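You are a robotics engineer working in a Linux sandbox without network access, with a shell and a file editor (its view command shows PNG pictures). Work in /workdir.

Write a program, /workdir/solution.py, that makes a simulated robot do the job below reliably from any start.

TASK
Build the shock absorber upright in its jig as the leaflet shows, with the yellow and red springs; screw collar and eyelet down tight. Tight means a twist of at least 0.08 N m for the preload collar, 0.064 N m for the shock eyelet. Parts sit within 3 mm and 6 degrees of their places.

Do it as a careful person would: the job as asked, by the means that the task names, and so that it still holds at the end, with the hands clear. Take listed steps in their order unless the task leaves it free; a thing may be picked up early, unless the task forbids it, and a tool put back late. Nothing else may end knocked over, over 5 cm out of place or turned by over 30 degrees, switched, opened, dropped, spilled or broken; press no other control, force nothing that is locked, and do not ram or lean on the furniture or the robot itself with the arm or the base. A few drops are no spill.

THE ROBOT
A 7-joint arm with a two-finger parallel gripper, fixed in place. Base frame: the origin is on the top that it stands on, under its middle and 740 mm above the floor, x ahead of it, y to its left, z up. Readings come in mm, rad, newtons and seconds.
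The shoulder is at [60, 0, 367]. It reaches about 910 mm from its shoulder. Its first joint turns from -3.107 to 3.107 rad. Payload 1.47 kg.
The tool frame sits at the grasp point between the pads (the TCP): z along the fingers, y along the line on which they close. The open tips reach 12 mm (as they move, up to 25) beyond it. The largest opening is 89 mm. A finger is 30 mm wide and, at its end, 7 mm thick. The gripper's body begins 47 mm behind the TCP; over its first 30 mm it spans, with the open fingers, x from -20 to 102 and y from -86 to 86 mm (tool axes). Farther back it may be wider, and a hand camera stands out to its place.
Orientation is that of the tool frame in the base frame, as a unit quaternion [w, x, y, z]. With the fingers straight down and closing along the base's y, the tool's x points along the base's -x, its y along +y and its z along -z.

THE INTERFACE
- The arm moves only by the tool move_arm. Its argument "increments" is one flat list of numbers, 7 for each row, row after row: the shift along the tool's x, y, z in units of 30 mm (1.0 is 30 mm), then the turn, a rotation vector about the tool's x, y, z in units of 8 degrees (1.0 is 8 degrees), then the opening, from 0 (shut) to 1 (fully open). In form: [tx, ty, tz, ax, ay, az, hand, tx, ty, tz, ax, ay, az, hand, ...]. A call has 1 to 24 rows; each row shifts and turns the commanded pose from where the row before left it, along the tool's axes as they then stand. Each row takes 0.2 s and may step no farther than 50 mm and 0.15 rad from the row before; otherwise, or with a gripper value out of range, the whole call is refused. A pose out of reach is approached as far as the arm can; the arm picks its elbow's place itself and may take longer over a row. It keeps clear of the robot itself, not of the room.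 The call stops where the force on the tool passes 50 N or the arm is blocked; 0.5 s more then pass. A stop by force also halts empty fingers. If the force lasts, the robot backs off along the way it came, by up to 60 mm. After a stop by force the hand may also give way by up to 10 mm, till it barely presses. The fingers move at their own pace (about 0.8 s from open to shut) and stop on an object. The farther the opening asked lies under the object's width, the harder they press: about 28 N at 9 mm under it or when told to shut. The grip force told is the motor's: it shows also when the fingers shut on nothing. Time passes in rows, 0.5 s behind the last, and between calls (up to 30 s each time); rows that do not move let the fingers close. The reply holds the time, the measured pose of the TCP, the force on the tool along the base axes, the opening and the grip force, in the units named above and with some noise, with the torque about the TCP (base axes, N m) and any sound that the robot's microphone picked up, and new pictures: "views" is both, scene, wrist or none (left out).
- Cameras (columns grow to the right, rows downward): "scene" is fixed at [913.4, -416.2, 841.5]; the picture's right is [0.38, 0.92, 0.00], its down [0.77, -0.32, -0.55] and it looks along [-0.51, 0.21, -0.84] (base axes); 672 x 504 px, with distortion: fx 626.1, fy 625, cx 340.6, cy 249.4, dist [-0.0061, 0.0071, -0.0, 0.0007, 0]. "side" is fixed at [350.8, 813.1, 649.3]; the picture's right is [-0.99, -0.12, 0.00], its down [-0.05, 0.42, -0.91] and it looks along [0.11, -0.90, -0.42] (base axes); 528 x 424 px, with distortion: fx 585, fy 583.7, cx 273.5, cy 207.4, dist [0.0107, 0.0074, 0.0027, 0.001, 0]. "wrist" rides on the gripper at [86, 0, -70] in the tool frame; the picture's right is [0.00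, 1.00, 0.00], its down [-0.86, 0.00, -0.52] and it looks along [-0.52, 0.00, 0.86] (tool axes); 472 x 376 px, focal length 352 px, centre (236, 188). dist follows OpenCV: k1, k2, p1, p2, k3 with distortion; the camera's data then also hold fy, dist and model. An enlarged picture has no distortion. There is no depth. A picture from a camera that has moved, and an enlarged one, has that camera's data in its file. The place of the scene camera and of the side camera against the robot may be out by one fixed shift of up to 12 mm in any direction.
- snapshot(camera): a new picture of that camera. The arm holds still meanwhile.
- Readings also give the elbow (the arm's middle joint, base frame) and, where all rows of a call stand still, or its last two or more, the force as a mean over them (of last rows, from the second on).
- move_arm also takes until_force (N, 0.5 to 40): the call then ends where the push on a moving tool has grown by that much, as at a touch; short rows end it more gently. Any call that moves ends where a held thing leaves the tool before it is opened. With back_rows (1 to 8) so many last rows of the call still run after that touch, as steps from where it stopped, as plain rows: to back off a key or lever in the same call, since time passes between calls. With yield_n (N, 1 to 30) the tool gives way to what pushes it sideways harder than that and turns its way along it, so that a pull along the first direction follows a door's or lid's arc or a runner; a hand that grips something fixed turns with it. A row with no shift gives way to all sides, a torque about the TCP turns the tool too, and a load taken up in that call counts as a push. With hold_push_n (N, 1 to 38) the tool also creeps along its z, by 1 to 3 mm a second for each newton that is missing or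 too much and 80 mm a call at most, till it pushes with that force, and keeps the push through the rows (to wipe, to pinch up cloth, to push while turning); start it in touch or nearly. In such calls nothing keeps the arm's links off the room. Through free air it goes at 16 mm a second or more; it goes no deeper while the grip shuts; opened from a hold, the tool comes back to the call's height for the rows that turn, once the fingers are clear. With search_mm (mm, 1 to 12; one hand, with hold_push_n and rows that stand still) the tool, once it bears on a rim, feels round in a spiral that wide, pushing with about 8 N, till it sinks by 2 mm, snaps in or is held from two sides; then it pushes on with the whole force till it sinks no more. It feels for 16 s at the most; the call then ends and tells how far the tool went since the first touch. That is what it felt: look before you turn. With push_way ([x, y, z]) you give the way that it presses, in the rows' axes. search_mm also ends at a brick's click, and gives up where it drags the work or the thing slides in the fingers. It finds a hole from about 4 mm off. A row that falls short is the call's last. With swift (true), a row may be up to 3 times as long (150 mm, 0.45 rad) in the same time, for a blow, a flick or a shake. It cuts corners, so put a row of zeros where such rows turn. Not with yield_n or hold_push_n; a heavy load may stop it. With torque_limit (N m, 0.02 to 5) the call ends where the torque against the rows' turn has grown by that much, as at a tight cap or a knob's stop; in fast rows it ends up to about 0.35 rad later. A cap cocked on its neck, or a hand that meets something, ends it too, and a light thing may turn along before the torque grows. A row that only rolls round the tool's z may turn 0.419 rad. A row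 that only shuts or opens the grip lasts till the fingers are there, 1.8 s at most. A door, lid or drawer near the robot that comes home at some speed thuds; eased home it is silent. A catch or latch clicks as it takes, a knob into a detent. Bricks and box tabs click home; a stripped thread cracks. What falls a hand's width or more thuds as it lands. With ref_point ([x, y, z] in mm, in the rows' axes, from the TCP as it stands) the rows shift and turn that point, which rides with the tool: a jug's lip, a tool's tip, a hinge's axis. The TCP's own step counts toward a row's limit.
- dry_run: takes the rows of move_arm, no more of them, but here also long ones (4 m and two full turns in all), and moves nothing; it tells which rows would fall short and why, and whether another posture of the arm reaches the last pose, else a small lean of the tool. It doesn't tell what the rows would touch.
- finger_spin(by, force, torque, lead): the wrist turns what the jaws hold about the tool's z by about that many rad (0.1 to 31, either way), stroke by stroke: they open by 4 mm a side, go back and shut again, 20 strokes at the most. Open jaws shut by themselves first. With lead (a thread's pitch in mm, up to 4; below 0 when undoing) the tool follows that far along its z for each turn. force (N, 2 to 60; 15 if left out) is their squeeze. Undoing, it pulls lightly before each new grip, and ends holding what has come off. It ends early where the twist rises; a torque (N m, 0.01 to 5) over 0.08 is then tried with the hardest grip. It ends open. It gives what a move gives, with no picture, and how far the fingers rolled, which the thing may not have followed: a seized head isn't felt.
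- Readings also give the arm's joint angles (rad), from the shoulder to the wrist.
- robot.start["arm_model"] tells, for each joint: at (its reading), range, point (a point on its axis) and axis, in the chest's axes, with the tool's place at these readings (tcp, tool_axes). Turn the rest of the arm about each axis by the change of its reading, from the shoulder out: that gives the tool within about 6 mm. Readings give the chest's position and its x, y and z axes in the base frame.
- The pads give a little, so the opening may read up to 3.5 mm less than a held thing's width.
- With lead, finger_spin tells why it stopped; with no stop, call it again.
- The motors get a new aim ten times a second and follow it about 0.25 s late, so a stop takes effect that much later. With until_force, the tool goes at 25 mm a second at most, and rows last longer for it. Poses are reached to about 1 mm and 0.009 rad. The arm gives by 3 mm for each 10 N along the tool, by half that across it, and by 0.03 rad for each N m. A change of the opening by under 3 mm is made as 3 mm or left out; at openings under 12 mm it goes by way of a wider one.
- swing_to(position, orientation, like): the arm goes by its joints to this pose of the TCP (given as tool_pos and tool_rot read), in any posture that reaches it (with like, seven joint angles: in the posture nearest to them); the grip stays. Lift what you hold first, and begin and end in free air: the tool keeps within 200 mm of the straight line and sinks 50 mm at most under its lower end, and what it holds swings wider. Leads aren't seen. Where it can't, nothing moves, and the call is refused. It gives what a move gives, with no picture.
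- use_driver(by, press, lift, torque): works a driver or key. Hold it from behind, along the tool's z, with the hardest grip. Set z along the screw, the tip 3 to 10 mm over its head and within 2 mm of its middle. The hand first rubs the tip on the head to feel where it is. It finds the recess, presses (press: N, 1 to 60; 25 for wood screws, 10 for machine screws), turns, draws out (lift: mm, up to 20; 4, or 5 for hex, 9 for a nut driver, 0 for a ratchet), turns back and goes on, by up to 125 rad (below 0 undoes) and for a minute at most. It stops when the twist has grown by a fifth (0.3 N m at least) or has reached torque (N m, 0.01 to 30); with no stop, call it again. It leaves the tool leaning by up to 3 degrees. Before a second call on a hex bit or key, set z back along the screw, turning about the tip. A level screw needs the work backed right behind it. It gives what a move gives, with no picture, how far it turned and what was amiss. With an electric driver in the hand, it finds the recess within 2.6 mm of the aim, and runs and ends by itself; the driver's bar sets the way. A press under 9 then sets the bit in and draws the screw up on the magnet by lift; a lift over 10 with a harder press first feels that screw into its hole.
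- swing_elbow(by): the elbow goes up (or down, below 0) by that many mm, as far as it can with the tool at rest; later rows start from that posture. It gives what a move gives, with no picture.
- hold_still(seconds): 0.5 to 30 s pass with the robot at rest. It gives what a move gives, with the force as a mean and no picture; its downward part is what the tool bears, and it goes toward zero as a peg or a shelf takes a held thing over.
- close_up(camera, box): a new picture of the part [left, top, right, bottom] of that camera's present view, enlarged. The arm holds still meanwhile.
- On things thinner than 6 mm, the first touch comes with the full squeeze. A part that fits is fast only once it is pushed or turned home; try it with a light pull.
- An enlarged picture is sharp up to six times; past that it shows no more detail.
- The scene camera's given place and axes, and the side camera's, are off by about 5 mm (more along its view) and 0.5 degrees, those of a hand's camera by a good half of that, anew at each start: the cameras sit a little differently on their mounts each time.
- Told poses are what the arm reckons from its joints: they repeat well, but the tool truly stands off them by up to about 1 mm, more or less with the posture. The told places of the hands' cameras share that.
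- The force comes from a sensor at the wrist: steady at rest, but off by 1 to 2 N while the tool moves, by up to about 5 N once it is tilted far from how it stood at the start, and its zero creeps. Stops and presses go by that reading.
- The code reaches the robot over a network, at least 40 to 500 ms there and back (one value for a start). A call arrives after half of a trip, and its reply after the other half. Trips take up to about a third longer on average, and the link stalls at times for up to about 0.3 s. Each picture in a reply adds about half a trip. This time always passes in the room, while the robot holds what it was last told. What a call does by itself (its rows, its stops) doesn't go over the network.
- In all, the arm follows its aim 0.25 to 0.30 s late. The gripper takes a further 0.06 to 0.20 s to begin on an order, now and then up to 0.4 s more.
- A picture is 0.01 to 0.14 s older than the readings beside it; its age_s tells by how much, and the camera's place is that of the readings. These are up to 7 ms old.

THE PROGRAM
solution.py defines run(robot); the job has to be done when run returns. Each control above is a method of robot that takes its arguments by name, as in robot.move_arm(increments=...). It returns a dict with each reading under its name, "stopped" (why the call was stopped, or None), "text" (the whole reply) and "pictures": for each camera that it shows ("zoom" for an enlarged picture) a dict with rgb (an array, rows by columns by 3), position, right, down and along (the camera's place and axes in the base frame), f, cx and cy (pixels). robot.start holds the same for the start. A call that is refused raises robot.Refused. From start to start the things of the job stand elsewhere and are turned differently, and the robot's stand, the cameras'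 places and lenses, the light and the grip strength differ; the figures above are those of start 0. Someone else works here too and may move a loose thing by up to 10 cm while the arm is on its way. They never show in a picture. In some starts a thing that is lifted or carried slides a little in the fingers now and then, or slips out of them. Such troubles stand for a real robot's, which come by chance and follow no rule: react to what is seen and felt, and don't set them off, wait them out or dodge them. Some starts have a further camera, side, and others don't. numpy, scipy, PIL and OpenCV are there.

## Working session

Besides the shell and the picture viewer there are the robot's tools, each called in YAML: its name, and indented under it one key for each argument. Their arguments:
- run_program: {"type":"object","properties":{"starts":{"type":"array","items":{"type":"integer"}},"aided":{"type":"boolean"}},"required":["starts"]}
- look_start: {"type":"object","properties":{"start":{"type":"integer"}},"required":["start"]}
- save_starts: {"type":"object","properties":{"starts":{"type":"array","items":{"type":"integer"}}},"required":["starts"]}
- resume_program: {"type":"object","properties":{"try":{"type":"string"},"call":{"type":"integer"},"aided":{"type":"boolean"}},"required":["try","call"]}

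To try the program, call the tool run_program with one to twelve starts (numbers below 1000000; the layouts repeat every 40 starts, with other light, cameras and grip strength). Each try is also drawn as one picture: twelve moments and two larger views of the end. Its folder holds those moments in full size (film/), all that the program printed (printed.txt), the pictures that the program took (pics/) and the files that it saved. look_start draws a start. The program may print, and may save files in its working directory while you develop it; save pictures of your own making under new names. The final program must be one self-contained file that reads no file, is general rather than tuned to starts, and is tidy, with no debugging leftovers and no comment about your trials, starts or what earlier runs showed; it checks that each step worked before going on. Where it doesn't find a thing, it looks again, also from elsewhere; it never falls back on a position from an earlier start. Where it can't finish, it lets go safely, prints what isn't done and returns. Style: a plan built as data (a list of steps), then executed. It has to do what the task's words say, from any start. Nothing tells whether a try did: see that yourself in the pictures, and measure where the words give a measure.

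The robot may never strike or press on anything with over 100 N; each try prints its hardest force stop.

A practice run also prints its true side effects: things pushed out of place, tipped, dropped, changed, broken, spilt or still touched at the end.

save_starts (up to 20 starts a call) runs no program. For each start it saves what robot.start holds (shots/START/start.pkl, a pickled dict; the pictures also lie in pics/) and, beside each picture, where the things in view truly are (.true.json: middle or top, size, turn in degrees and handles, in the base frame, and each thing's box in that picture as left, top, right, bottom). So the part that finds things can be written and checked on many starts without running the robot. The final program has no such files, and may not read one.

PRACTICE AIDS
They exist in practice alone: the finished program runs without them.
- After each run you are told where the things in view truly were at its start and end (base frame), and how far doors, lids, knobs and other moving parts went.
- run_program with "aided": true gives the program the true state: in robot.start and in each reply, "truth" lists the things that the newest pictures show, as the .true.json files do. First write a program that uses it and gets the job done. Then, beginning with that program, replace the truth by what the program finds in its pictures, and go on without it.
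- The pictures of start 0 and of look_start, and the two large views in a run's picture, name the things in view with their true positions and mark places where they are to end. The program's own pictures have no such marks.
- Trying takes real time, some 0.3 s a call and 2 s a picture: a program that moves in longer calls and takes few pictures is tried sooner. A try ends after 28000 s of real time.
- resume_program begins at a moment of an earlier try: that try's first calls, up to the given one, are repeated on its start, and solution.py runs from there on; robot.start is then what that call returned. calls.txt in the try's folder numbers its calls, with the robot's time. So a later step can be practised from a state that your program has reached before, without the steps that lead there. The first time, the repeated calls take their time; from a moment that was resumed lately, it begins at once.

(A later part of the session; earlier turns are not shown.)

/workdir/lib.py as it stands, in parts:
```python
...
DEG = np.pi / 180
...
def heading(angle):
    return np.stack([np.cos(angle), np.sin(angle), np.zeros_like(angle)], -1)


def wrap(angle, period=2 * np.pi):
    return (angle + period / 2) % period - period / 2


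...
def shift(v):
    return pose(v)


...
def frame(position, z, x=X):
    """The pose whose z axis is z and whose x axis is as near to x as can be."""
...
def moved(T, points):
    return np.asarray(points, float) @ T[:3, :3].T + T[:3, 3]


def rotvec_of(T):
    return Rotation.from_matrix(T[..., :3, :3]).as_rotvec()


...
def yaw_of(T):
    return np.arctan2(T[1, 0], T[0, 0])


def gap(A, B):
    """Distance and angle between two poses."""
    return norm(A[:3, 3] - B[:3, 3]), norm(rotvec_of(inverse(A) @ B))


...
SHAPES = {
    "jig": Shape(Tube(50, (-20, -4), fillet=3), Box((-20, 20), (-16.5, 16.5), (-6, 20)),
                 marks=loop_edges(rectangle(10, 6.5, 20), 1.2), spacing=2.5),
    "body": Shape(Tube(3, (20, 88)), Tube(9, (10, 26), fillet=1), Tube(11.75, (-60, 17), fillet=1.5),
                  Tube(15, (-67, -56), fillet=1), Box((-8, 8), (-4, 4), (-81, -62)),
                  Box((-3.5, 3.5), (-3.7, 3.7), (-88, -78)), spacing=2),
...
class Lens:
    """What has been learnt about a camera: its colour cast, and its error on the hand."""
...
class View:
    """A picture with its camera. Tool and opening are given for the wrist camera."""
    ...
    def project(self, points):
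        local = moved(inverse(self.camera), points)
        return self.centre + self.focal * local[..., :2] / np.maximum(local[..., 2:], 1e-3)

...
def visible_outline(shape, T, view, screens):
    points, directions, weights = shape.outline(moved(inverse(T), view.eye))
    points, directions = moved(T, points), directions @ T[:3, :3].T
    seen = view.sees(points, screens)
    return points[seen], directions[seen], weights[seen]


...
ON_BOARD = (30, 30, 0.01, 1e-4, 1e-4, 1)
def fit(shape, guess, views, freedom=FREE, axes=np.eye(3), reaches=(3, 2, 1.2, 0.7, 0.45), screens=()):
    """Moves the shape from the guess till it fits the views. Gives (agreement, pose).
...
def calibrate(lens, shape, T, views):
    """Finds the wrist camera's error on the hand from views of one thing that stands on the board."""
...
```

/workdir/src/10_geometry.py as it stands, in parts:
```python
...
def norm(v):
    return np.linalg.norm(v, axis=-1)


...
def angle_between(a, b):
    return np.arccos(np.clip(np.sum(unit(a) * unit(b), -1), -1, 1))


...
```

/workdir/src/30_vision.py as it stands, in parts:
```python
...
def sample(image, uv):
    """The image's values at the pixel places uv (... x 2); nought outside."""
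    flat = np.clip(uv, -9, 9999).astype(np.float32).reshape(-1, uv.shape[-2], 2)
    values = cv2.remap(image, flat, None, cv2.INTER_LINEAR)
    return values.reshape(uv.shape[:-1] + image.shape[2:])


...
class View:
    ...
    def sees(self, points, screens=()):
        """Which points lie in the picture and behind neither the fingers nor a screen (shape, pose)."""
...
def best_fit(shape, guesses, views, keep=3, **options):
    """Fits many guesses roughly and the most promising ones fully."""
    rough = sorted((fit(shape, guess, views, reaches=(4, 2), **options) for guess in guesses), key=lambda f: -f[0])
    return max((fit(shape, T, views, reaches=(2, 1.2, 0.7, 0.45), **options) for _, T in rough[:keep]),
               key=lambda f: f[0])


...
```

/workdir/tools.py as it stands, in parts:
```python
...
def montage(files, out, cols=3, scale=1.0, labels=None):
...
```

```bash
            if self.rank(batch):
                return self.enter(batch)
        raise Trouble("the arm finds no place to look from")


EOF
cat > build.py <<'EOF'
import sys,glob
parts=sorted(glob.glob('src/*.py'))
txt=''.join(open(f).read() for f in parts)
open('lib.py','w').write(txt)
for extra in sys.argv[1:]: txt+='\n\n'+open(extra).read()
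open('solution.py','w').write(txt.rstrip('\n')+'\n')
EOF
mkdir -p dev; cat > dev/hooks.py <<'EOF'
import pickle, time, traceback
_L=open('log.txt','w'); _t0=time.time(); _S={'n':0,'clock':0,'truth':{},'tag':''}
def log(*a):
    _L.write('%6.1f '%_S['clock']+' '.join(str(np.round(x,2).tolist()) if isinstance(x,(np.ndarray,np.floating,float)) else str(x) for x in a)+'\n'); _L.flush()
NAMES={'shock jig':'jig','shock body':'body','preload collar':'collar','short spring':'yellow spring','spring coupler':'coupler','long red spring':'red spring','spring cup':'cup','shock eyelet':'eyelet','long green spring':'green spring','shock kit board':'board','shock leaflet':'leaflet'}
class Spy:
    def __init__(s,robot):
        s.r=robot; s.Refused=robot.Refused; s.start=robot.start; s.calls=0; s.see(robot.start)
    def see(s,o):
        if 'clock' in o: _S['clock']=o['clock']
        t=o.get('truth')
        if t:
            for x in (t['things'] if isinstance(t,dict) else t): _S['truth'][NAMES.get(x['name'],x['name'])]=x
    def __getattr__(s,name):
        f=getattr(s.r,name)
        def call(**kw):
            try: o=f(**kw)
            except s.Refused as e:
                log('   REFUSED',name,str(e)[:200]); raise
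            s.calls+=1; s.see(o)
            if name=='dry_run':
                if o.get('would fall short'): log('   dry',str(o['would fall short'])[:200])
            elif 'tool_pos' in o:
                log('   #%d'%s.calls,name[:5],len(kw.get('increments',[]))//7,{k:v for k,v in kw.items() if k not in('increments','position','orientation','like')} or '',o['tool_pos'],'F',o.get('mean force') or o['contact_force'],'T',o['wrist_torque'],'w',o['grip_width'],'q',np.array(o['joint angles']),(o['stopped'] or '')[:110],o.get('sound',''),o.get('sounds',''))
            return o
        return call
_vinit=View.__init__
def _view(self,picture,lens,tool=None,opening=0):
    _vinit(self,picture,lens,tool,opening); _S['n']+=1; self.number=_S['n']
    d={k:v for k,v in picture.items() if k!='rgb'}; d.update(jpg=cv2.imencode('.png',self.rgb[:,:,::-1])[1],tool=tool,opening=opening,error=lens.error.copy(),gain=lens.gain.copy(),truth=dict(_S['truth']),tag=_S['tag'],number=_S['n'])
    with open('views.pkl','ab') as f: pickle.dump(d,f)
    log('   view',_S['n'],_S['tag'])
View.__init__=_view
EOF
cat > dev/collect.py <<'EOF'
def run(robot):
    robot=Spy(robot); world=World(); arm=Arm(robot,world); T=_S['truth']
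    _S['tag']='scene'; View(robot.start['pictures']['scene'],Lens())
    arm.set_opening(89); arm.go_freely(shift([0,0,380-arm.tool[2,3]])@arm.aim)
    _S['tag']='scene2'; View(robot.snapshot(camera='scene')['pictures']['scene'],Lens())
    b=T['body']; yaw=(b['yaw']-90)*DEG
    B=frame([0,0,0],Z,heading(yaw)); B[:2,3]=b['centre'][:2]; B=B@shift([178,76,0])
    world.poses.update(board=B,fittings=B,leaflet=B@shift([0,190,0]),jig=B@shift([0,35,28]))
    jig=world.poses['jig'][:3,3]
    bearing=np.arctan2(jig[1],jig[0]-60)
    for k,(d,sl,roll) in enumerate([(330,5,90),(330,5,-90),(200,25,-90),(200,25,0),(200,25,90),(200,25,180)]):
        _S['tag']='cal%d'%k
        try: arm.look_from(jig,d,sl*DEG,without=('jig',),rolls=bearing+np.array([roll-20,roll,roll+20])*DEG)
        except Trouble as e: log('FAIL',e); continue
        arm.picture(jig,70)
    for k,(x,y) in enumerate([(190,70),(190,-80),(0,-80),(-190,-80),(-190,70),(0,70)]):
        _S['tag']='sur%d'%k
        try: arm.look_from(moved(B,[x,y,15]),400,12*DEG,without=('jig',))
        except Trouble as e: log('FAIL',e); continue
        arm.picture()
    for n in ['body','collar','yellow spring','coupler','red spring','cup','eyelet']:
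        if n not in T: log('missing',n); continue
        p=np.array(T[n]['centre']); eyes=[]
        for k in range(2):
            _S['tag']='%s%d'%(n,k)
            try: arm.look_from(p,240 if n in('body','red spring') else 215,28*DEG,shun=eyes,without=(n,'fittings'))
            except Trouble as e: log('FAIL',e); continue
            eyes.append(arm.picture(p,{'body':100,'red spring':55}.get(n,42)).eye)
    log('real',time.time()-_t0,'cpu',time.process_time())
EOF
python3 build.py dev/hooks.py dev/collect.py; python3 -c "
import lib; print(len(lib.hand_points(50)[0]))"; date
```

```text
[(2, 8, 287, 4), (3, -16, 313, 3), (5, 23, 339, -9), (12, -82, 332, -3), (14, 74, 317, -14), (17, 45, 337, 11), (18, 65, 314, 2), (20, 44, 327, -1), (21, 93, 310, 10), (24, 25, 336, -9), (26, -90, 331, 5), (29, -100, 317, -2), (32, -127, 306, 4), (34, 3, 324, 15), (35, -37, 306, 0)] {'name': 'shock leaflet', 'centre': [487.0, -96.0, 133.0], 'size': [420.0, 193.0, 265.0], 'yaw': -180.0, 'tilt': 0, 'foot_top_z': [0.0, 265.0], 'box': [433, 88, 619, 338]}
3343
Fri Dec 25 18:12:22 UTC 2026
```

run_program:
  starts: [3,16]
  aided: true

```text
start 3: the program ran to its end; ended at 104 s after 85 calls; force stops 0; side effects: none; picture: runs/021_start3/film.png
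truly, at the start (base frame, mm): shock body middle [578.0, 136.0, 26.0], turned -90.0 degrees; short spring middle [518.0, -102.0, 22.0], turned 75.0 degrees; spring coupler middle [280.0, 73.0, 15.0], turned 159.0 degrees; long red spring middle [444.0, 188.0, 43.0], turned -83.0 degrees; spring cup middle [269.0, -43.0, 15.0], turned -46.0 degrees; preload collar middle [321.0, 200.0, 15.0], turned -41.0 degrees; shock eyelet middle [166.0, 219.0, 10.0], turned 58.0 degrees; shock jig middle [400.0, 25.0, 28.0], turned 180.0 degrees; shock kit board middle [400.0, 60.0, 12.0], turned 180.0 degrees; shock leaflet middle [416.0, -253.0, 133.0], turned -177.0 degrees; long green spring middle [190.0, 0.0, 43.0], turned 180.0 degrees
truly, at the end (base frame, mm): shock body middle [578.0, 136.0, 26.0], turned -90.0 degrees; short spring middle [518.0, -102.0, 22.0], turned 75.0 degrees; spring coupler middle [280.0, 73.0, 15.0], turned 159.0 degrees; long red spring middle [444.0, 188.0, 43.0], turned -83.0 degrees; spring cup middle [269.0, -43.0, 15.0], turned -46.0 degrees; preload collar middle [321.0, 200.0, 15.0], turned -41.0 degrees; shock eyelet middle [166.0, 219.0, 10.0], turned 58.0 degrees; long green spring middle [190.0, 0.0, 43.0], turned 180.0 degrees; shock kit board middle [400.0, 60.0, 12.0], turned 180.0 degrees; shock jig middle [400.0, 25.0, 28.0], turned 180.0 degrees

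start 16: the program ran to its end; ended at 117 s after 86 calls; force stops 0; side effects: none; picture: runs/021_start16/film.png
truly, at the start (base frame, mm): shock body middle [678.0, 236.0, 26.0], turned -90.0 degrees; short spring middle [581.0, 23.0, 26.0], turned 91.0 degrees; spring coupler middle [756.0, 317.0, 12.0], turned 147.0 degrees; long red spring middle [396.0, 63.0, 43.0], turned -162.0 degrees; spring cup middle [343.0, 185.0, 15.0], turned -54.0 degrees; preload collar middle [670.0, 308.0, 15.0], turned 19.0 degrees; shock eyelet middle [269.0, 189.0, 14.0], turned -116.0 degrees; long green spring middle [290.0, 100.0, 43.0], turned 180.0 degrees; shock kit board middle [500.0, 160.0, 12.0], turned 180.0 degrees; shock jig middle [500.0, 125.0, 28.0], turned 180.0 degrees
truly, at the end (base frame, mm): shock body middle [678.0, 236.0, 26.0], turned -90.0 degrees; short spring middle [581.0, 23.0, 26.0], turned 91.0 degrees; spring coupler middle [756.0, 317.0, 12.0], turned 147.0 degrees; long red spring middle [396.0, 63.0, 43.0], turned -162.0 degrees; spring cup middle [343.0, 185.0, 15.0], turned -54.0 degrees; preload collar middle [670.0, 308.0, 15.0], turned 19.0 degrees; shock eyelet middle [269.0, 189.0, 14.0], turned -116.0 degrees; long green spring middle [290.0, 100.0, 43.0], turned 180.0 degrees; shock kit board middle [500.0, 160.0, 12.0], turned 180.0 degrees; shock jig middle [500.0, 125.0, 28.0], turned 180.0 degrees; shock leaflet middle [390.0, -144.0, 133.0], turned 179.0 degrees
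```

```bash
cd /workdir; grep -hE "FAIL|REFUSED|dry|real|missing" runs/021*/log.txt | cut -c1-200; grep -c swing runs/021*/log.txt
```

```text
 116.2 real 78.22 cpu 13.04
 103.8 real 73.82 cpu 12.36
runs/021_start16/log.txt:31
runs/021_start3/log.txt:30
```

run_program:
  starts: [40,41,48,49,52,53,60,66,67,72,74,76]
  aided: true

```text
start 40: the program ran to its end; ended at 126 s after 87 calls; force stops 0; side effects: none; picture: runs/022_start40/film.png
truly, at the start (base frame, mm): shock body middle [611.0, -348.0, 26.0], turned -135.0 degrees; short spring middle [549.0, -159.0, 22.0], turned 127.0 degrees; spring coupler middle [521.0, -379.0, 15.0], turned 79.0 degrees; long red spring middle [282.0, -91.0, 43.0], turned 162.0 degrees; spring cup middle [402.0, -98.0, 15.0], turned 169.0 degrees; preload collar middle [220.0, -268.0, 15.0], turned -121.0 degrees; shock eyelet middle [540.0, -220.0, 14.0], turned -114.0 degrees; shock leaflet middle [150.0, -481.0, 133.0], turned 128.0 degrees; long green spring middle [240.0, -170.0, 43.0], turned 135.0 degrees
truly, at the end (base frame, mm): shock body middle [611.0, -348.0, 26.0], turned -135.0 degrees; short spring middle [549.0, -159.0, 22.0], turned 127.0 degrees; spring coupler middle [521.0, -379.0, 15.0], turned 79.0 degrees; long red spring middle [282.0, -91.0, 43.0], turned 162.0 degrees; spring cup middle [402.0, -98.0, 15.0], turned 169.0 degrees; preload collar middle [220.0, -268.0, 15.0], turned -121.0 degrees; shock eyelet middle [540.0, -220.0, 14.0], turned -114.0 degrees; shock kit board middle [431.0, -276.0, 12.0], turned 135.0 degrees; shock jig middle [407.0, -300.0, 28.0], turned 135.0 degrees; long green spring middle [240.0, -170.0, 43.0], turned 135.0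 degrees

start 41: the program ran to its end; ended at 116 s after 87 calls; force stops 0; side effects: none; picture: runs/022_start41/film.png
truly, at the start (base frame, mm): shock body middle [678.0, 186.0, 26.0], turned -90.0 degrees; short spring middle [415.0, 274.0, 22.0], turned -87.0 degrees; spring coupler middle [519.0, -21.0, 15.0], turned -38.0 degrees; long red spring middle [295.0, -12.0, 43.0], turned 62.0 degrees; spring cup middle [334.0, 251.0, 15.0], turned -134.0 degrees; preload collar middle [764.0, 254.0, 15.0], turned -180.0 degrees; shock eyelet middle [422.0, 15.0, 14.0], turned 43.0 degrees; shock kit board middle [500.0, 110.0, 12.0], turned 180.0 degrees; long green spring middle [290.0, 50.0, 43.0], turned 180.0 degrees; shock jig middle [500.0, 75.0, 28.0], turned 180.0 degrees
truly, at the end (base frame, mm): shock body middle [678.0, 186.0, 26.0], turned -90.0 degrees; short spring middle [415.0, 274.0, 22.0], turned -87.0 degrees; spring coupler middle [519.0, -21.0, 15.0], turned -38.0 degrees; long red spring middle [295.0, -12.0, 43.0], turned 62.0 degrees; spring cup middle [334.0, 251.0, 15.0], turned -134.0 degrees; preload collar middle [764.0, 254.0, 15.0], turned -180.0 degrees; shock eyelet middle [422.0, 15.0, 14.0], turned 43.0 degrees; shock jig middle [500.0, 75.0, 28.0], turned 180.0 degrees; shock kit board middle [500.0, 110.0, 12.0], turned 180.0 degrees; long green spring middle [290.0, 50.0, 43.0], turned 180.0 degrees; shock leaflet middle [517.0, -211.0, 133.0], turned 176.0 degrees

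start 48: the program ran to its end; ended at 121 s after 91 calls; force stops 0; side effects: none; picture: runs/022_start48/film.png
truly, at the start (base frame, mm): shock body middle [678.0, 286.0, 26.0], turned -90.0 degrees; short spring middle [646.0, 339.0, 26.0], turned 12.0 degrees; spring coupler middle [375.0, 214.0, 15.0], turned -176.0 degrees; long red spring middle [432.0, 17.0, 36.0], turned 171.0 degrees; spring cup middle [555.0, 348.0, 15.0], turned -70.0 degrees; preload collar middle [496.0, 85.0, 15.0], turned -97.0 degrees; shock eyelet middle [339.0, 393.0, 6.0], turned -90.0 degrees; shock leaflet middle [568.0, -91.0, 133.0], turned -179.0 degrees; long green spring middle [290.0, 150.0, 43.0], turned 180.0 degrees; shock jig middle [500.0, 175.0, 28.0], turned 180.0 degrees
truly, at the end (base frame, mm): shock body middle [678.0, 286.0, 26.0], turned -90.0 degrees; short spring middle [646.0, 339.0, 26.0], turned 12.0 degrees; spring coupler middle [375.0, 214.0, 15.0], turned -176.0 degrees; long red spring middle [432.0, 17.0, 36.0], turned 171.0 degrees; spring cup middle [555.0, 348.0, 15.0], turned -70.0 degrees; preload collar middle [496.0, 85.0, 15.0], turned -97.0 degrees; shock eyelet middle [339.0, 393.0, 6.0], turned -90.0 degrees; shock kit board middle [500.0, 210.0, 12.0], turned 180.0 degrees; long green spring middle [290.0, 150.0, 43.0], turned 180.0 degrees; shock jig middle [500.0, 175.0, 28.0], turned 180.0 degrees

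start 49: the program ran to its end; ended at 129 s after 84 calls; force stops 0; side effects: none; picture: runs/022_start49/film.png
truly, at the start (base frame, mm): shock body middle [678.0, 186.0, 26.0], turned -90.0 degrees; short spring middle [730.0, 13.0, 26.0], turned 149.0 degrees; spring coupler middle [661.0, 6.0, 15.0], turned -169.0 degrees; long red spring middle [395.0, -73.0, 24.0], turned -129.0 degrees; spring cup middle [451.0, 257.0, 15.0], turned 54.0 degrees; preload collar middle [491.0, -19.0, 15.0], turned 53.0 degrees; shock eyelet middle [553.0, -12.0, 14.0], turned 106.0 degrees; long green spring middle [290.0, 50.0, 43.0], turned 180.0 degrees; shock kit board middle [500.0, 110.0, 12.0], turned 180.0 degrees; shock jig middle [500.0, 75.0, 28.0], turned 180.0 degrees
truly, at the end (base frame, mm): shock body middle [678.0, 186.0, 26.0], turned -90.0 degrees; short spring middle [730.0, 13.0, 26.0], turned 149.0 degrees; spring coupler middle [661.0, 6.0, 15.0], turned -169.0 degrees; long red spring middle [395.0, -73.0, 24.0], turned -129.0 degrees; spring cup middle [451.0, 257.0, 15.0], turned 54.0 degrees; preload collar middle [491.0, -19.0, 15.0], turned 53.0 degrees; shock eyelet middle [553.0, -12.0, 14.0], turned 106.0 degrees; shock jig middle [500.0, 75.0, 28.0], turned 180.0 degrees; shock leaflet middle [600.0, -218.0, 133.0], turned 176.0 degrees; shock kit board middle [500.0, 110.0, 12.0], turned 180.0 degrees; long green spring middle [290.0, 50.0, 43.0], turned 180.0 degrees

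start 52: the program ran to its end; ended at 109 s after 85 calls; force stops 0; side effects: none; picture: runs/022_start52/film.png
truly, at the start (base frame, mm): shock body middle [678.0, 286.0, 26.0], turned -90.0 degrees; short spring middle [659.0, 68.0, 26.0], turned -109.0 degrees; spring coupler middle [482.0, 349.0, 15.0], turned -9.0 degrees; long red spring middle [507.0, 22.0, 18.0], turned 3.0 degrees; spring cup middle [238.0, 299.0, 15.0], turned -118.0 degrees; preload collar middle [386.0, 370.0, 12.0], turned 99.0 degrees; shock eyelet middle [295.0, 240.0, 14.0], turned -24.0 degrees; long green spring middle [290.0, 150.0, 43.0], turned 180.0 degrees; shock jig middle [500.0, 175.0, 28.0], turned 180.0 degrees; shock kit board middle [500.0, 210.0, 12.0], turned 180.0 degrees
truly, at the end (base frame, mm): shock body middle [678.0, 286.0, 26.0], turned -90.0 degrees; short spring middle [659.0, 68.0, 26.0], turned -109.0 degrees; spring coupler middle [482.0, 349.0, 15.0], turned -9.0 degrees; long red spring middle [507.0, 22.0, 18.0], turned 3.0 degrees; spring cup middle [238.0, 299.0, 15.0], turned -118.0 degrees; preload collar middle [386.0, 370.0, 12.0], turned 99.0 degrees; shock eyelet middle [295.0, 240.0, 14.0], turned -24.0 degrees; long green spring middle [290.0, 150.0, 43.0], turned 180.0 degrees; shock jig middle [500.0, 175.0, 28.0], turned 180.0 degrees; shock kit board middle [500.0, 210.0, 12.0], turned 180.0 degrees; shock leaflet middle [582.0, -122.0, 133.0], turned 177.0 degrees

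start 53: the program ran to its end; ended at 95 s after 85 calls; force stops 0; side effects: none; picture: runs/022_start53/film.png
truly, at the start (base frame, mm): shock body middle [628.0, 186.0, 26.0], turned -90.0 degrees; short spring middle [681.0, 50.0, 26.0], turned 52.0 degrees; spring coupler middle [607.0, 265.0, 13.0], turned -78.0 degrees; long red spring middle [350.0, 22.0, 43.0], turned -40.0 degrees; spring cup middle [536.0, 267.0, 12.0], turned 120.0 degrees; preload collar middle [659.0, 124.0, 15.0], turned 154.0 degrees; shock eyelet middle [432.0, 244.0, 14.0], turned 80.0 degrees; shock jig middle [450.0, 75.0, 28.0], turned 180.0 degrees; shock kit board middle [450.0, 110.0, 12.0], turned 180.0 degrees; long green spring middle [240.0, 50.0, 43.0], turned 180.0 degrees; shock leaflet middle [357.0, -215.0, 133.0], turned 169.0 degrees
truly, at the end (base frame, mm): shock body middle [628.0, 186.0, 26.0], turned -90.0 degrees; short spring middle [681.0, 50.0, 26.0], turned 52.0 degrees; spring coupler middle [607.0, 265.0, 13.0], turned -78.0 degrees; long red spring middle [350.0, 22.0, 43.0], turned -40.0 degrees; spring cup middle [536.0, 267.0, 12.0], turned 120.0 degrees; preload collar middle [659.0, 124.0, 15.0], turned 154.0 degrees; shock eyelet middle [432.0, 244.0, 14.0], turned 80.0 degrees; shock kit board middle [450.0, 110.0, 12.0], turned 180.0 degrees; shock jig middle [450.0, 75.0, 28.0], turned 180.0 degrees; long green spring middle [240.0, 50.0, 43.0], turned 180.0 degrees

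start 60: the program ran to its end; ended at 146 s after 88 calls; force stops 0; side effects: none; picture: runs/022_start60/film.png
truly, at the start (base frame, mm): shock body middle [678.0, 236.0, 26.0], turned -90.0 degrees; short spring middle [391.0, 103.0, 26.0], turned 159.0 degrees; spring coupler middle [696.0, 77.0, 15.0], turned -74.0 degrees; long red spring middle [176.0, 247.0, 18.0], turned -90.0 degrees; spring cup middle [397.0, 296.0, 15.0], turned 117.0 degrees; preload collar middle [691.0, 304.0, 15.0], turned 43.0 degrees; shock eyelet middle [551.0, 284.0, 14.0], turned 103.0 degrees; shock jig middle [500.0, 125.0, 28.0], turned 180.0 degrees; shock leaflet middle [455.0, -167.0, 133.0], turned 179.0 degrees; long green spring middle [290.0, 100.0, 43.0], turned 180.0 degrees; shock kit board middle [500.0, 160.0, 12.0], turned 180.0 degrees
truly, at the end (base frame, mm): shock body middle [678.0, 236.0, 26.0], turned -90.0 degrees; short spring middle [391.0, 103.0, 26.0], turned 159.0 degrees; spring coupler middle [696.0, 77.0, 15.0], turned -74.0 degrees; long red spring middle [176.0, 247.0, 18.0], turned -90.0 degrees; spring cup middle [397.0, 296.0, 15.0], turned 117.0 degrees; preload collar middle [691.0, 304.0, 15.0], turned 43.0 degrees; shock eyelet middle [551.0, 284.0, 14.0], turned 103.0 degrees; shock kit board middle [500.0, 160.0, 12.0], turned 180.0 degrees; shock jig middle [500.0, 125.0, 28.0], turned 180.0 degrees; long green spring middle [290.0, 100.0, 43.0], turned 180.0 degrees; shock leaflet middle [455.0, -167.0, 133.0], turned 179.0 degrees

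start 66: the program ran to its end; ended at 127 s after 88 calls; force stops 0; side effects: none; picture: runs/022_start66/film.png
truly, at the start (base frame, mm): shock body middle [14.0, 678.0, 26.0], turned 0.0 degrees; short spring middle [-42.0, 489.0, 26.0], turned 12.0 degrees; spring coupler middle [127.0, 672.0, 15.0], turned 171.0 degrees; long red spring middle [128.0, 407.0, 43.0], turned 175.0 degrees; spring cup middle [237.0, 351.0, 15.0], turned 40.0 degrees; preload collar middle [-49.0, 681.0, 15.0], turned -54.0 degrees; shock eyelet middle [109.0, 326.0, 14.0], turned -179.0 degrees; long green spring middle [150.0, 290.0, 43.0], turned -90.0 degrees; shock leaflet middle [421.0, 591.0, 133.0], turned -85.0 degrees; shock jig middle [125.0, 500.0, 28.0], turned -90.0 degrees; shock kit board middle [90.0, 500.0, 12.0], turned -90.0 degrees
truly, at the end (base frame, mm): shock body middle [14.0, 678.0, 26.0], turned 0.0 degrees; short spring middle [-42.0, 489.0, 26.0], turned 12.0 degrees; spring coupler middle [127.0, 672.0, 15.0], turned 171.0 degrees; long red spring middle [128.0, 407.0, 43.0], turned 175.0 degrees; spring cup middle [237.0, 351.0, 15.0], turned 40.0 degrees; preload collar middle [-49.0, 681.0, 15.0], turned -54.0 degrees; shock eyelet middle [109.0, 326.0, 14.0], turned -179.0 degrees; long green spring middle [150.0, 290.0, 43.0], turned -90.0 degrees; shock jig middle [125.0, 500.0, 28.0], turned -90.0 degrees; shock kit board middle [90.0, 500.0, 12.0], turned -90.0 degrees; shock leaflet middle [421.0, 591.0, 133.0], turned -85.0 degrees

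start 67: the program ran to its end; ended at 101 s after 85 calls; force stops 0; side effects: none; picture: runs/022_start67/film.png
truly, at the start (base frame, mm): shock body middle [678.0, 286.0, 26.0], turned -90.0 degrees; short spring middle [580.0, 31.0, 18.0], turned -50.0 degrees; spring coupler middle [580.0, 365.0, 13.0], turned -13.0 degrees; long red spring middle [285.0, 228.0, 43.0], turned -175.0 degrees; spring cup middle [314.0, 86.0, 15.0], turned 85.0 degrees; preload collar middle [456.0, 56.0, 13.0], turned 172.0 degrees; shock eyelet middle [600.0, 154.0, 14.0], turned 40.0 degrees; long green spring middle [290.0, 150.0, 43.0], turned 180.0 degrees; shock kit board middle [500.0, 210.0, 12.0], turned 180.0 degrees; shock jig middle [500.0, 175.0, 28.0], turned 180.0 degrees
truly, at the end (base frame, mm): shock body middle [678.0, 286.0, 26.0], turned -90.0 degrees; short spring middle [580.0, 31.0, 18.0], turned -50.0 degrees; spring coupler middle [580.0, 365.0, 13.0], turned -13.0 degrees; long red spring middle [285.0, 228.0, 43.0], turned -175.0 degrees; spring cup middle [314.0, 86.0, 15.0], turned 85.0 degrees; preload collar middle [456.0, 56.0, 13.0], turned 172.0 degrees; shock eyelet middle [600.0, 154.0, 14.0], turned 40.0 degrees; shock jig middle [500.0, 175.0, 28.0], turned 180.0 degrees; shock kit board middle [500.0, 210.0, 12.0], turned 180.0 degrees; shock leaflet middle [536.0, -132.0, 133.0], turned -173.0 degrees; long green spring middle [290.0, 150.0, 43.0], turned 180.0 degrees

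start 72: the program ran to its end; ended at 120 s after 84 calls; force stops 0; side effects: none; picture: runs/022_start72/film.png
truly, at the start (base frame, mm): shock body middle [578.0, 136.0, 26.0], turned -90.0 degrees; short spring middle [633.0, 183.0, 26.0], turned 91.0 degrees; spring coupler middle [640.0, 34.0, 15.0], turned -87.0 degrees; long red spring middle [288.0, -32.0, 43.0], turned -29.0 degrees; spring cup middle [322.0, 189.0, 15.0], turned -90.0 degrees; preload collar middle [587.0, -74.0, 15.0], turned -28.0 degrees; shock eyelet middle [267.0, 223.0, 10.0], turned 155.0 degrees; shock kit board middle [400.0, 60.0, 12.0], turned 180.0 degrees; shock jig middle [400.0, 25.0, 28.0], turned 180.0 degrees; long green spring middle [190.0, 0.0, 43.0], turned 180.0 degrees
truly, at the end (base frame, mm): shock body middle [578.0, 136.0, 26.0], turned -90.0 degrees; short spring middle [633.0, 183.0, 26.0], turned 91.0 degrees; spring coupler middle [640.0, 34.0, 15.0], turned -87.0 degrees; long red spring middle [288.0, -32.0, 43.0], turned -29.0 degrees; spring cup middle [322.0, 189.0, 15.0], turned -90.0 degrees; preload collar middle [587.0, -74.0, 15.0], turned -28.0 degrees; shock eyelet middle [267.0, 223.0, 10.0], turned 155.0 degrees; shock kit board middle [400.0, 60.0, 12.0], turned 180.0 degrees; long green spring middle [190.0, 0.0, 43.0], turned 180.0 degrees; shock jig middle [400.0, 25.0, 28.0], turned 180.0 degrees

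start 74: the program ran to its end; ended at 106 s after 87 calls; force stops 0; side effects: none; picture: runs/022_start74/film.png
truly, at the start (base frame, mm): shock body middle [578.0, 236.0, 26.0], turned -90.0 degrees; short spring middle [625.0, 329.0, 21.0], turned -83.0 degrees; spring coupler middle [497.0, 43.0, 15.0], turned 115.0 degrees; long red spring middle [365.0, 281.0, 43.0], turned -136.0 degrees; spring cup middle [270.0, 316.0, 12.0], turned -90.0 degrees; preload collar middle [305.0, 82.0, 15.0], turned -30.0 degrees; shock eyelet middle [304.0, 17.0, 14.0], turned 0.0 degrees; shock leaflet middle [396.0, -164.0, 133.0], turned -165.0 degrees; shock jig middle [400.0, 125.0, 28.0], turned 180.0 degrees; shock kit board middle [400.0, 160.0, 12.0], turned 180.0 degrees; long green spring middle [190.0, 100.0, 43.0], turned 180.0 degrees
truly, at the end (base frame, mm): shock body middle [578.0, 236.0, 26.0], turned -90.0 degrees; short spring middle [625.0, 329.0, 21.0], turned -83.0 degrees; spring coupler middle [497.0, 43.0, 15.0], turned 115.0 degrees; long red spring middle [365.0, 281.0, 43.0], turned -136.0 degrees; spring cup middle [270.0, 316.0, 12.0], turned -90.0 degrees; preload collar middle [305.0, 82.0, 15.0], turned -30.0 degrees; shock eyelet middle [304.0, 17.0, 14.0], turned 0.0 degrees; shock jig middle [400.0, 125.0, 28.0], turned 180.0 degrees; shock leaflet middle [396.0, -164.0, 133.0], turned -165.0 degrees; long green spring middle [190.0, 100.0, 43.0], turned 180.0 degrees; shock kit board middle [400.0, 160.0, 12.0], turned 180.0 degrees

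start 76: the program ran to its end; ended at 129 s after 88 calls; force stops 0; side effects: none; picture: runs/022_start76/film.png
truly, at the start (base frame, mm): shock body middle [628.0, 286.0, 26.0], turned -90.0 degrees; short spring middle [609.0, 47.0, 22.0], turned -17.0 degrees; spring coupler middle [659.0, 119.0, 15.0], turned -63.0 degrees; long red spring middle [133.0, 244.0, 18.0], turned 91.0 degrees; spring cup middle [500.0, 53.0, 12.0], turned -179.0 degrees; preload collar middle [655.0, 352.0, 15.0], turned 57.0 degrees; shock eyelet middle [432.0, 339.0, 14.0], turned -120.0 degrees; shock leaflet middle [484.0, -125.0, 133.0], turned -177.0 degrees
truly, at the end (base frame, mm): shock body middle [628.0, 286.0, 26.0], turned -90.0 degrees; short spring middle [609.0, 47.0, 22.0], turned -17.0 degrees; spring coupler middle [659.0, 119.0, 15.0], turned -63.0 degrees; long red spring middle [133.0, 244.0, 18.0], turned 91.0 degrees; spring cup middle [500.0, 53.0, 12.0], turned -179.0 degrees; preload collar middle [655.0, 352.0, 15.0], turned 57.0 degrees; shock eyelet middle [432.0, 339.0, 14.0], turned -120.0 degrees; shock kit board middle [450.0, 210.0, 12.0], turned 180.0 degrees; shock jig middle [450.0, 175.0, 28.0], turned 180.0 degrees; long green spring middle [240.0, 150.0, 43.0], turned -180.0 degrees
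```

```bash
cd /workdir; grep -E "FAIL|REFUSED|dry|real|missing" runs/022*/log.txt | cut -c1-200; du -sh runs/022_start40
```

```text
runs/022_start40/log.txt: 125.5 real 103.82 cpu 14.09
runs/022_start41/log.txt: 115.5 real 96.73 cpu 14.18
runs/022_start48/log.txt: 121.1 real 99.94 cpu 14.37
runs/022_start49/log.txt: 128.5 real 97.26 cpu 14.18
runs/022_start52/log.txt: 109.0 real 90.71 cpu 14.09
runs/022_start53/log.txt:  95.3 real 85.8 cpu 14.5
runs/022_start60/log.txt: 145.0 real 99.76 cpu 14.44
runs/022_start66/log.txt: 126.1 real 94.21 cpu 14.11
runs/022_start67/log.txt: 100.5 real 88.7 cpu 13.98
runs/022_start72/log.txt: 119.3 real 99.55 cpu 13.85
runs/022_start74/log.txt: 106.1 real 89.36 cpu 14.12
runs/022_start76/log.txt: 128.6 real 100.77 cpu 14.41
18M	runs/022_start40
```

```bash
cd /workdir; cat > off.py <<'EOF'
from lib import *
import lib, pickle, glob, time
from tools import montage
def load(run,lens=None):
    V=[]; lens=lens or Lens(); sl=Lens()
    with open(run+'/views.pkl','rb') as f:
        while True:
            try: d=pickle.load(f)
            except EOFError: break
            d['rgb']=cv2.imdecode(d.pop('jpg'),1)[:,:,::-1].copy()
            v=View(d,lens if d['tool'] is not None else sl,d['tool'],d['opening']); v.tag=d['tag']; v.truth=d['truth']; v.d=d; v.number=d['number']; V.append(v)
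    return V,lens
def draw(v,items,gain=1.5,scale=1):
    im=(255*(np.clip(v.rgb*v.lens.gain,0,255)/255.)**(1/gain)).astype(np.uint8)[:,:,::-1].copy()
    if scale!=1: im=cv2.resize(im,None,fx=scale,fy=scale,interpolation=cv2.INTER_CUBIC)
    for shape,T in items:
        P=moved(T,shape.wire[::2]) if isinstance(shape,Spring) else visible_outline(shape,T,v,())[0]
        for u in (v.project(P)+0.5)*scale-0.5:
            if np.all(np.abs(u)<5000): cv2.circle(im,(int(u[0]*16),int(u[1]*16)),10,(0,255,0),-1,cv2.LINE_AA,4)
    return im
def board_of(T):
    b=T['body']; B=frame([0,0,0],Z,heading((b['yaw']-90)*DEG)); B[:2,3]=b['centre'][:2]; return B@shift([178,76,0])
RUNS=sorted(glob.glob('runs/02[12]_*'))
EOF
cat > tmp/a.py <<'EOF'
import sys; sys.path.insert(0,'.')
from off import *
ims=[]
for r in RUNS:
    V,lens=load(r); T=V[-1].truth; B=board_of(T); J=B@shift([0,35,28])
    cal=[v for v in V if v.tag.startswith('cal')]
    t=time.time(); J1=calibrate(lens,SHAPES['jig'],J,cal)
    res=[fit(SHAPES['jig'],J1,[v],ON_BOARD) for v in cal]
    print(r[-7:],'%.1fs'%(time.time()-t),np.round(lens.error[:3,3],1),np.round(rotvec_of(lens.error)/DEG,2),'jig err',np.round((J1-J)[:2,3],2),'%.1f'%(wrap(yaw_of(J1)-yaw_of(J))/DEG),np.round([a for a,_ in res],2),np.round([gap(t,J1)[0] for _,t in res],1))
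    if len(ims)<6: ims+=[draw(v,[(SHAPES['jig'],J1)]) for v in cal[1:4]]
montage(ims,'tmp/m0.png',cols=3,labels=['']*9)
EOF
python3 tmp/a.py
```

```text
start16 0.6s [-2.8 -0.4 -2.4] [-0.23  0.11 -0.28] jig err [ 0.4  -0.21] 0.2 [0.77 0.84 0.65 0.64 0.61 0.62] [0.3 0.1 0.1 0.2 0.3 0.2]
_start3 0.6s [ 3.8 -2.  -4.7] [-0.13  0.17 -0.04] jig err [0.2  0.21] 0.8 [0.72 0.73 0.65 0.57 0.58 0.59] [0.  0.2 0.1 0.2 0.2 0.2]
start40 0.6s [ 5.4  0.4 -4.4] [ 0.27 -0.26 -0.03] jig err [-0.12  0.13] -0.7 [0.76 0.8  0.69 0.65 0.59 0.62] [0.1 0.2 0.3 0.1 0.2 0.6]
start41 0.6s [-3.8  1.5  2.7] [0.27 0.02 0.12] jig err [ 0.48 -0.6 ] 0.4 [0.75 0.83 0.66 0.62 0.67 0.63] [0.2 0.1 0.2 0.4 0.1 0.2]
start48 0.7s [ 0.3  0.4 -2. ] [ 0.07  0.17 -0.21] jig err [-0.25  0.32] 0.0 [0.78 0.79 0.68 0.62 0.61 0.64] [0.1 0.  0.  0.1 0.1 0.1]
start49 0.6s [-3.7 -3.7  3.2] [ 0.22 -0.05 -0.01] jig err [-0.47 -0.12] 0.3 [0.74 0.84 0.67 0.64 0.68 0.64] [0.1 0.1 0.2 0.1 0.1 0.2]
start52 0.7s [-2.8 -0.5  2.1] [ 0.17 -0.16  0.03] jig err [0.02 0.34] 0.1 [0.76 0.84 0.65 0.65 0.64 0.63] [0.2 0.1 0.1 0.2 0.1 0.1]
start53 0.6s [ 2.5 -0.6 -5.2] [0.15 0.44 0.02] jig err [-1.24 -0.21] 1.4 [0.74 0.82 0.67 0.61 0.58 0.59] [0.3 0.1 0.  0.4 0.2 0.1]
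start60 0.6s [-0.1  0.3  1.6] [ 0.09  0.3  -0.15] jig err [-0.19 -0.22] 0.4 [0.75 0.82 0.62 0.62 0.58 0.59] [0.1 0.2 0.3 0.3 0.1 0.1]
start66 0.6s [ 1.9 -0.3 -2.9] [-0.02  0.04 -0.06] jig err [-1.15 -0.43] 0.1 [0.79 0.84 0.68 0.62 0.59 0.65] [0.1 0.2 0.1 0.3 0.4 0.2]
start67 0.7s [-1.   1.8 -2.4] [0.23 0.02 0.14] jig err [ 0.08 -0.01] 0.3 [0.71 0.82 0.65 0.62 0.65 0.64] [0.2 0.3 0.2 0.1 0.1 0.3]
start72 0.6s [ 1.  -2.1 -2.9] [0.06 0.16 0.13] jig err [-0.38 -0.46] 1.3 [0.71 0.74 0.65 0.56 0.58 0.58] [0.2 0.2 0.1 0.4 0.2 0.2]
start74 0.6s [ 1.5 -1.1 -3.7] [ 0.06 -0.06  0.25] jig err [1.93 0.91] 0.2 [0.73 0.74 0.64 0.61 0.64 0.58] [0.2 0.1 0.2 0.1 0.2 0.1]
start76 0.6s [-0.2 -1.1 -0.8] [ 0.08  0.06 -0.02] jig err [0.56 0.09] 0.2 [0.75 0.8  0.64 0.64 0.65 0.65] [0.1 0.1 0.1 0.1 0.2 0.2]
```

View /workdir/tmp/m0.png

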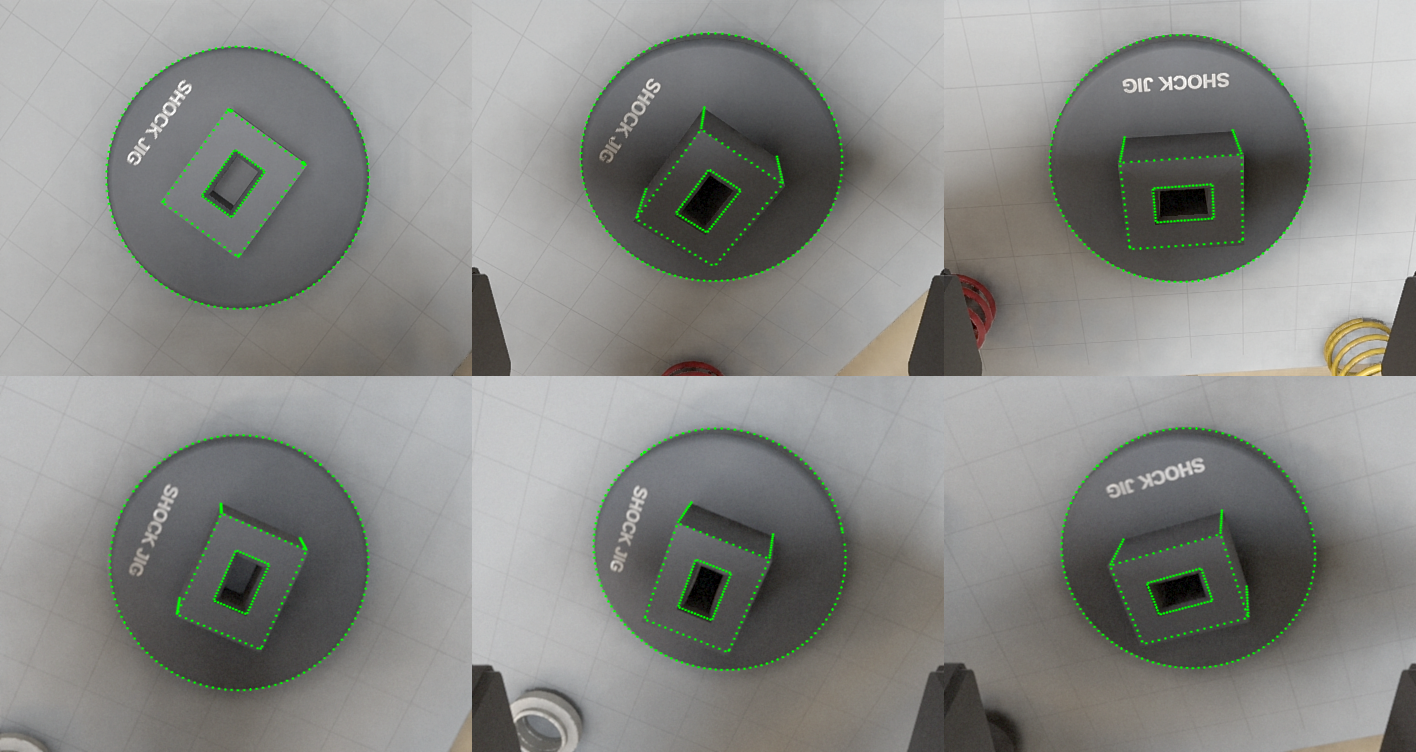

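```bash
cd /workdir; cat >> off.py <<'EOF'
def prep(r):
    V,lens=load(r); T=V[-1].truth; B=board_of(T); J=B@shift([0,35,28])
    cal=[v for v in V if v.tag.startswith('cal')]
    P=moved(B,np.array([[x,y,8] for x in np.arange(-100,100,5) for y in np.arange(-50,120,5) if np.hypot(x,y-35)>62]))
    c=np.concatenate([sample(v.rgb.astype(np.float32),v.project(P[v.sees(P)])) for v in cal[:2]])
    g=np.median(c.mean(1,keepdims=True)/(c+1),0); lens.gain=g.astype(np.float32)
    J1=calibrate(lens,SHAPES['jig'],J,cal)
    return V,lens,T,B,J1
def starts_for(name,p,tilt=None):
    if name=='eyelet': return [frame(p,heading(a),heading(a+np.pi/2)) for a in np.arange(0,360,30)*DEG]
    axes=[Z]+[np.sin(24*DEG)*heading(a)+np.cos(24*DEG)*Z for a in np.arange(6)*np.pi/3]
    if 'spring' in name:
        if tilt and tilt>40: axes=[np.sin(t*DEG)*heading(a)+np.cos(t*DEG)*Z for t in (55,90) for a in np.arange(8)*np.pi/4]
        return [frame(p,a,heading(k*np.pi/2)) for a in axes for k in range(4)]
    return [frame(p,a) for a in axes]
EOF
cat > tmp/a.py <<'EOF'
import sys; sys.path.insert(0,'.')
from off import *
ims={}; F={}
for r in RUNS:
    V,lens,T,B,J1=prep(r); s=r[-7:]; line=s
    off=(J1-B@shift([0,35,28]))[:3,3]
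    for n in ['body','collar','yellow spring','coupler','red spring','cup','eyelet']:
        vs=[v for v in V if v.tag[:-1]==n]; p=np.array(T[n]['centre'],float); t=time.time()
        if n=='body': a,P=fit(SHAPES[n],B@frame([-178,-76,26],X,Z),vs,screens=[(SHAPES['fittings'],B)])
        else: a,P=best_fit(SHAPES[n],starts_for(n,p+[2,-2,1],T[n]['tilt']),vs)
        tilt=angle_between(P[:3,2],Z)/DEG
        line+=' |%s %.2f %.1f,%.1f t%+.0f'%(n[:3],a,norm((P[:3,3]-p-off)[:2]),P[2,3]-p[2],tilt-T[n]['tilt'])
        if n=='body': line+=' r%.1f'%(np.arcsin(P[2,1])/DEG)
        F[r,n]=P
        ims.setdefault(n,[]).append(draw(vs[0],[(SHAPES[n],P)])[:,48:-48])
    print(line)
pickle.dump(F,open('tmp/F.pkl','wb'))
montage([i for n in ims for i in [ims[n][0],ims[n][7]]][:15],'tmp/m0.png',cols=5,labels=['']*30)
EOF
time python3 tmp/a.py
```

```text
start16 |bod 0.62 0.4,0.8 t+1 r-4.7 |col 0.87 0.2,1.4 t+0 |yel 0.98 0.3,0.6 t+1 |cou 0.83 0.7,2.0 t+1 |red 0.95 0.2,1.1 t+1 |cup 0.79 0.5,0.9 t+2 |eye 0.85 0.6,1.6 t+1
_start3 |bod 0.59 0.5,0.4 t+0 r-8.6 |col 0.83 0.2,0.6 t+1 |yel 0.98 0.5,1.6 t+1 |cou 0.83 0.1,1.5 t+1 |red 0.95 0.5,0.7 t+1 |cup 0.81 0.5,0.7 t+3 |eye 0.67 0.6,-0.6 t+4
start40 |bod 0.62 0.3,0.8 t+0 r-3.7 |col 0.86 0.2,0.7 t+1 |yel 0.98 0.5,1.1 t+1 |cou 0.85 0.8,0.9 t+1 |red 0.94 0.7,0.8 t+1 |cup 0.82 0.3,0.7 t+3 |eye 0.86 0.6,1.8 t+1
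start41 |bod 0.59 0.4,0.8 t+0 r-5.1 |col 0.88 0.3,0.6 t+0 |yel 0.98 0.3,1.4 t+1 |cou 0.84 0.1,1.1 t+0 |red 0.95 0.2,0.7 t+1 |cup 0.88 0.5,1.2 t+4 |eye 0.89 0.7,1.3 t+1
start48 |bod 0.61 0.4,0.3 t+0 r-6.2 |col 0.88 0.1,0.7 t+1 |yel 0.96 0.4,0.5 t+1 |cou 0.83 0.2,1.2 t+0 |red 0.95 0.7,1.6 t+1 |cup 0.84 0.3,0.8 t+3 |eye 0.82 0.5,1.4 t+1
start49 |bod 0.61 0.5,0.8 t+0 r-9.8 |col 0.89 0.2,0.4 t+1 |yel 0.98 0.4,0.6 t+1 |cou 0.84 0.3,1.0 t+1 |red 0.95 0.8,2.7 t+22 |cup 0.87 0.5,0.9 t+3 |eye 0.85 0.2,1.7 t+1
start52 |bod 0.65 0.8,1.0 t+0 r-6.1 |col 0.85 0.3,1.4 t+0 |yel 0.98 0.3,0.9 t+1 |cou 0.85 0.3,1.2 t+1 |red 0.95 0.3,2.0 t+0 |cup 0.84 0.2,1.1 t+1 |eye 0.85 0.0,2.2 t+1
start53 |bod 0.58 0.4,-0.1 t+0 r-6.9 |col 0.76 0.3,0.2 t+1 |yel 0.98 0.5,-0.8 t+1 |cou 0.75 0.6,0.6 t+1 |red 0.95 0.2,0.8 t+1 |cup 0.78 0.8,1.4 t+2 |eye 0.87 0.4,1.5 t+1
start60 |bod 0.63 0.4,0.7 t+1 r-12.4 |col 0.84 0.2,1.1 t+1 |yel 0.97 0.0,1.0 t+1 |cou 0.84 0.2,1.4 t+1 |red 0.94 0.4,1.9 t+0 |cup 0.83 0.5,1.0 t+3 |eye 0.88 0.4,1.7 t+1
start66 |bod 0.56 1.0,-0.5 t-0 r-7.7 |col 0.87 0.5,1.3 t+1 |yel 0.98 0.4,0.4 t+1 |cou 0.84 0.4,1.0 t+0 |red 0.95 0.4,1.3 t+0 |cup 0.81 0.4,1.5 t+1 |eye 0.84 1.0,2.1 t+1
start67 |bod 0.63 0.5,0.8 t+0 r-6.1 |col 0.84 0.2,2.3 t-1 |yel 0.98 0.4,1.3 t+1 |cou 0.85 0.9,1.3 t-1 |red 0.95 0.1,1.2 t+1 |cup 0.82 0.3,1.4 t+3 |eye 0.84 0.4,2.2 t+1
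start72 |bod 0.58 1.1,0.2 t+1 r-8.8 |col 0.86 0.2,1.7 t+0 |yel 0.97 0.2,0.5 t+1 |cou 0.82 0.4,1.3 t+0 |red 0.95 0.3,1.5 t+1 |cup 0.79 0.4,1.0 t+3 |eye 0.84 0.8,1.7 t+0
start74 |bod 0.57 0.6,1.4 t+1 r-10.3 |col 0.75 0.2,0.1 t+3 |yel 0.97 0.4,2.4 t+0 |cou 0.84 0.5,1.7 t+1 |red 0.95 0.4,1.8 t+0 |cup 0.82 1.3,2.6 t+3 |eye 0.82 0.6,1.6 t+0
start76 |bod 0.66 0.2,0.8 t+0 r-6.3 |col 0.85 0.3,0.7 t+1 |yel 0.98 0.4,1.7 t+2 |cou 0.82 0.1,1.2 t+1 |red 0.94 0.1,1.8 t-0 |cup 0.80 0.3,1.3 t-0 |eye 0.84 0.3,2.0 t+1
real	1m30.340s
user	1m28.805s
sys	0m0.166s
```

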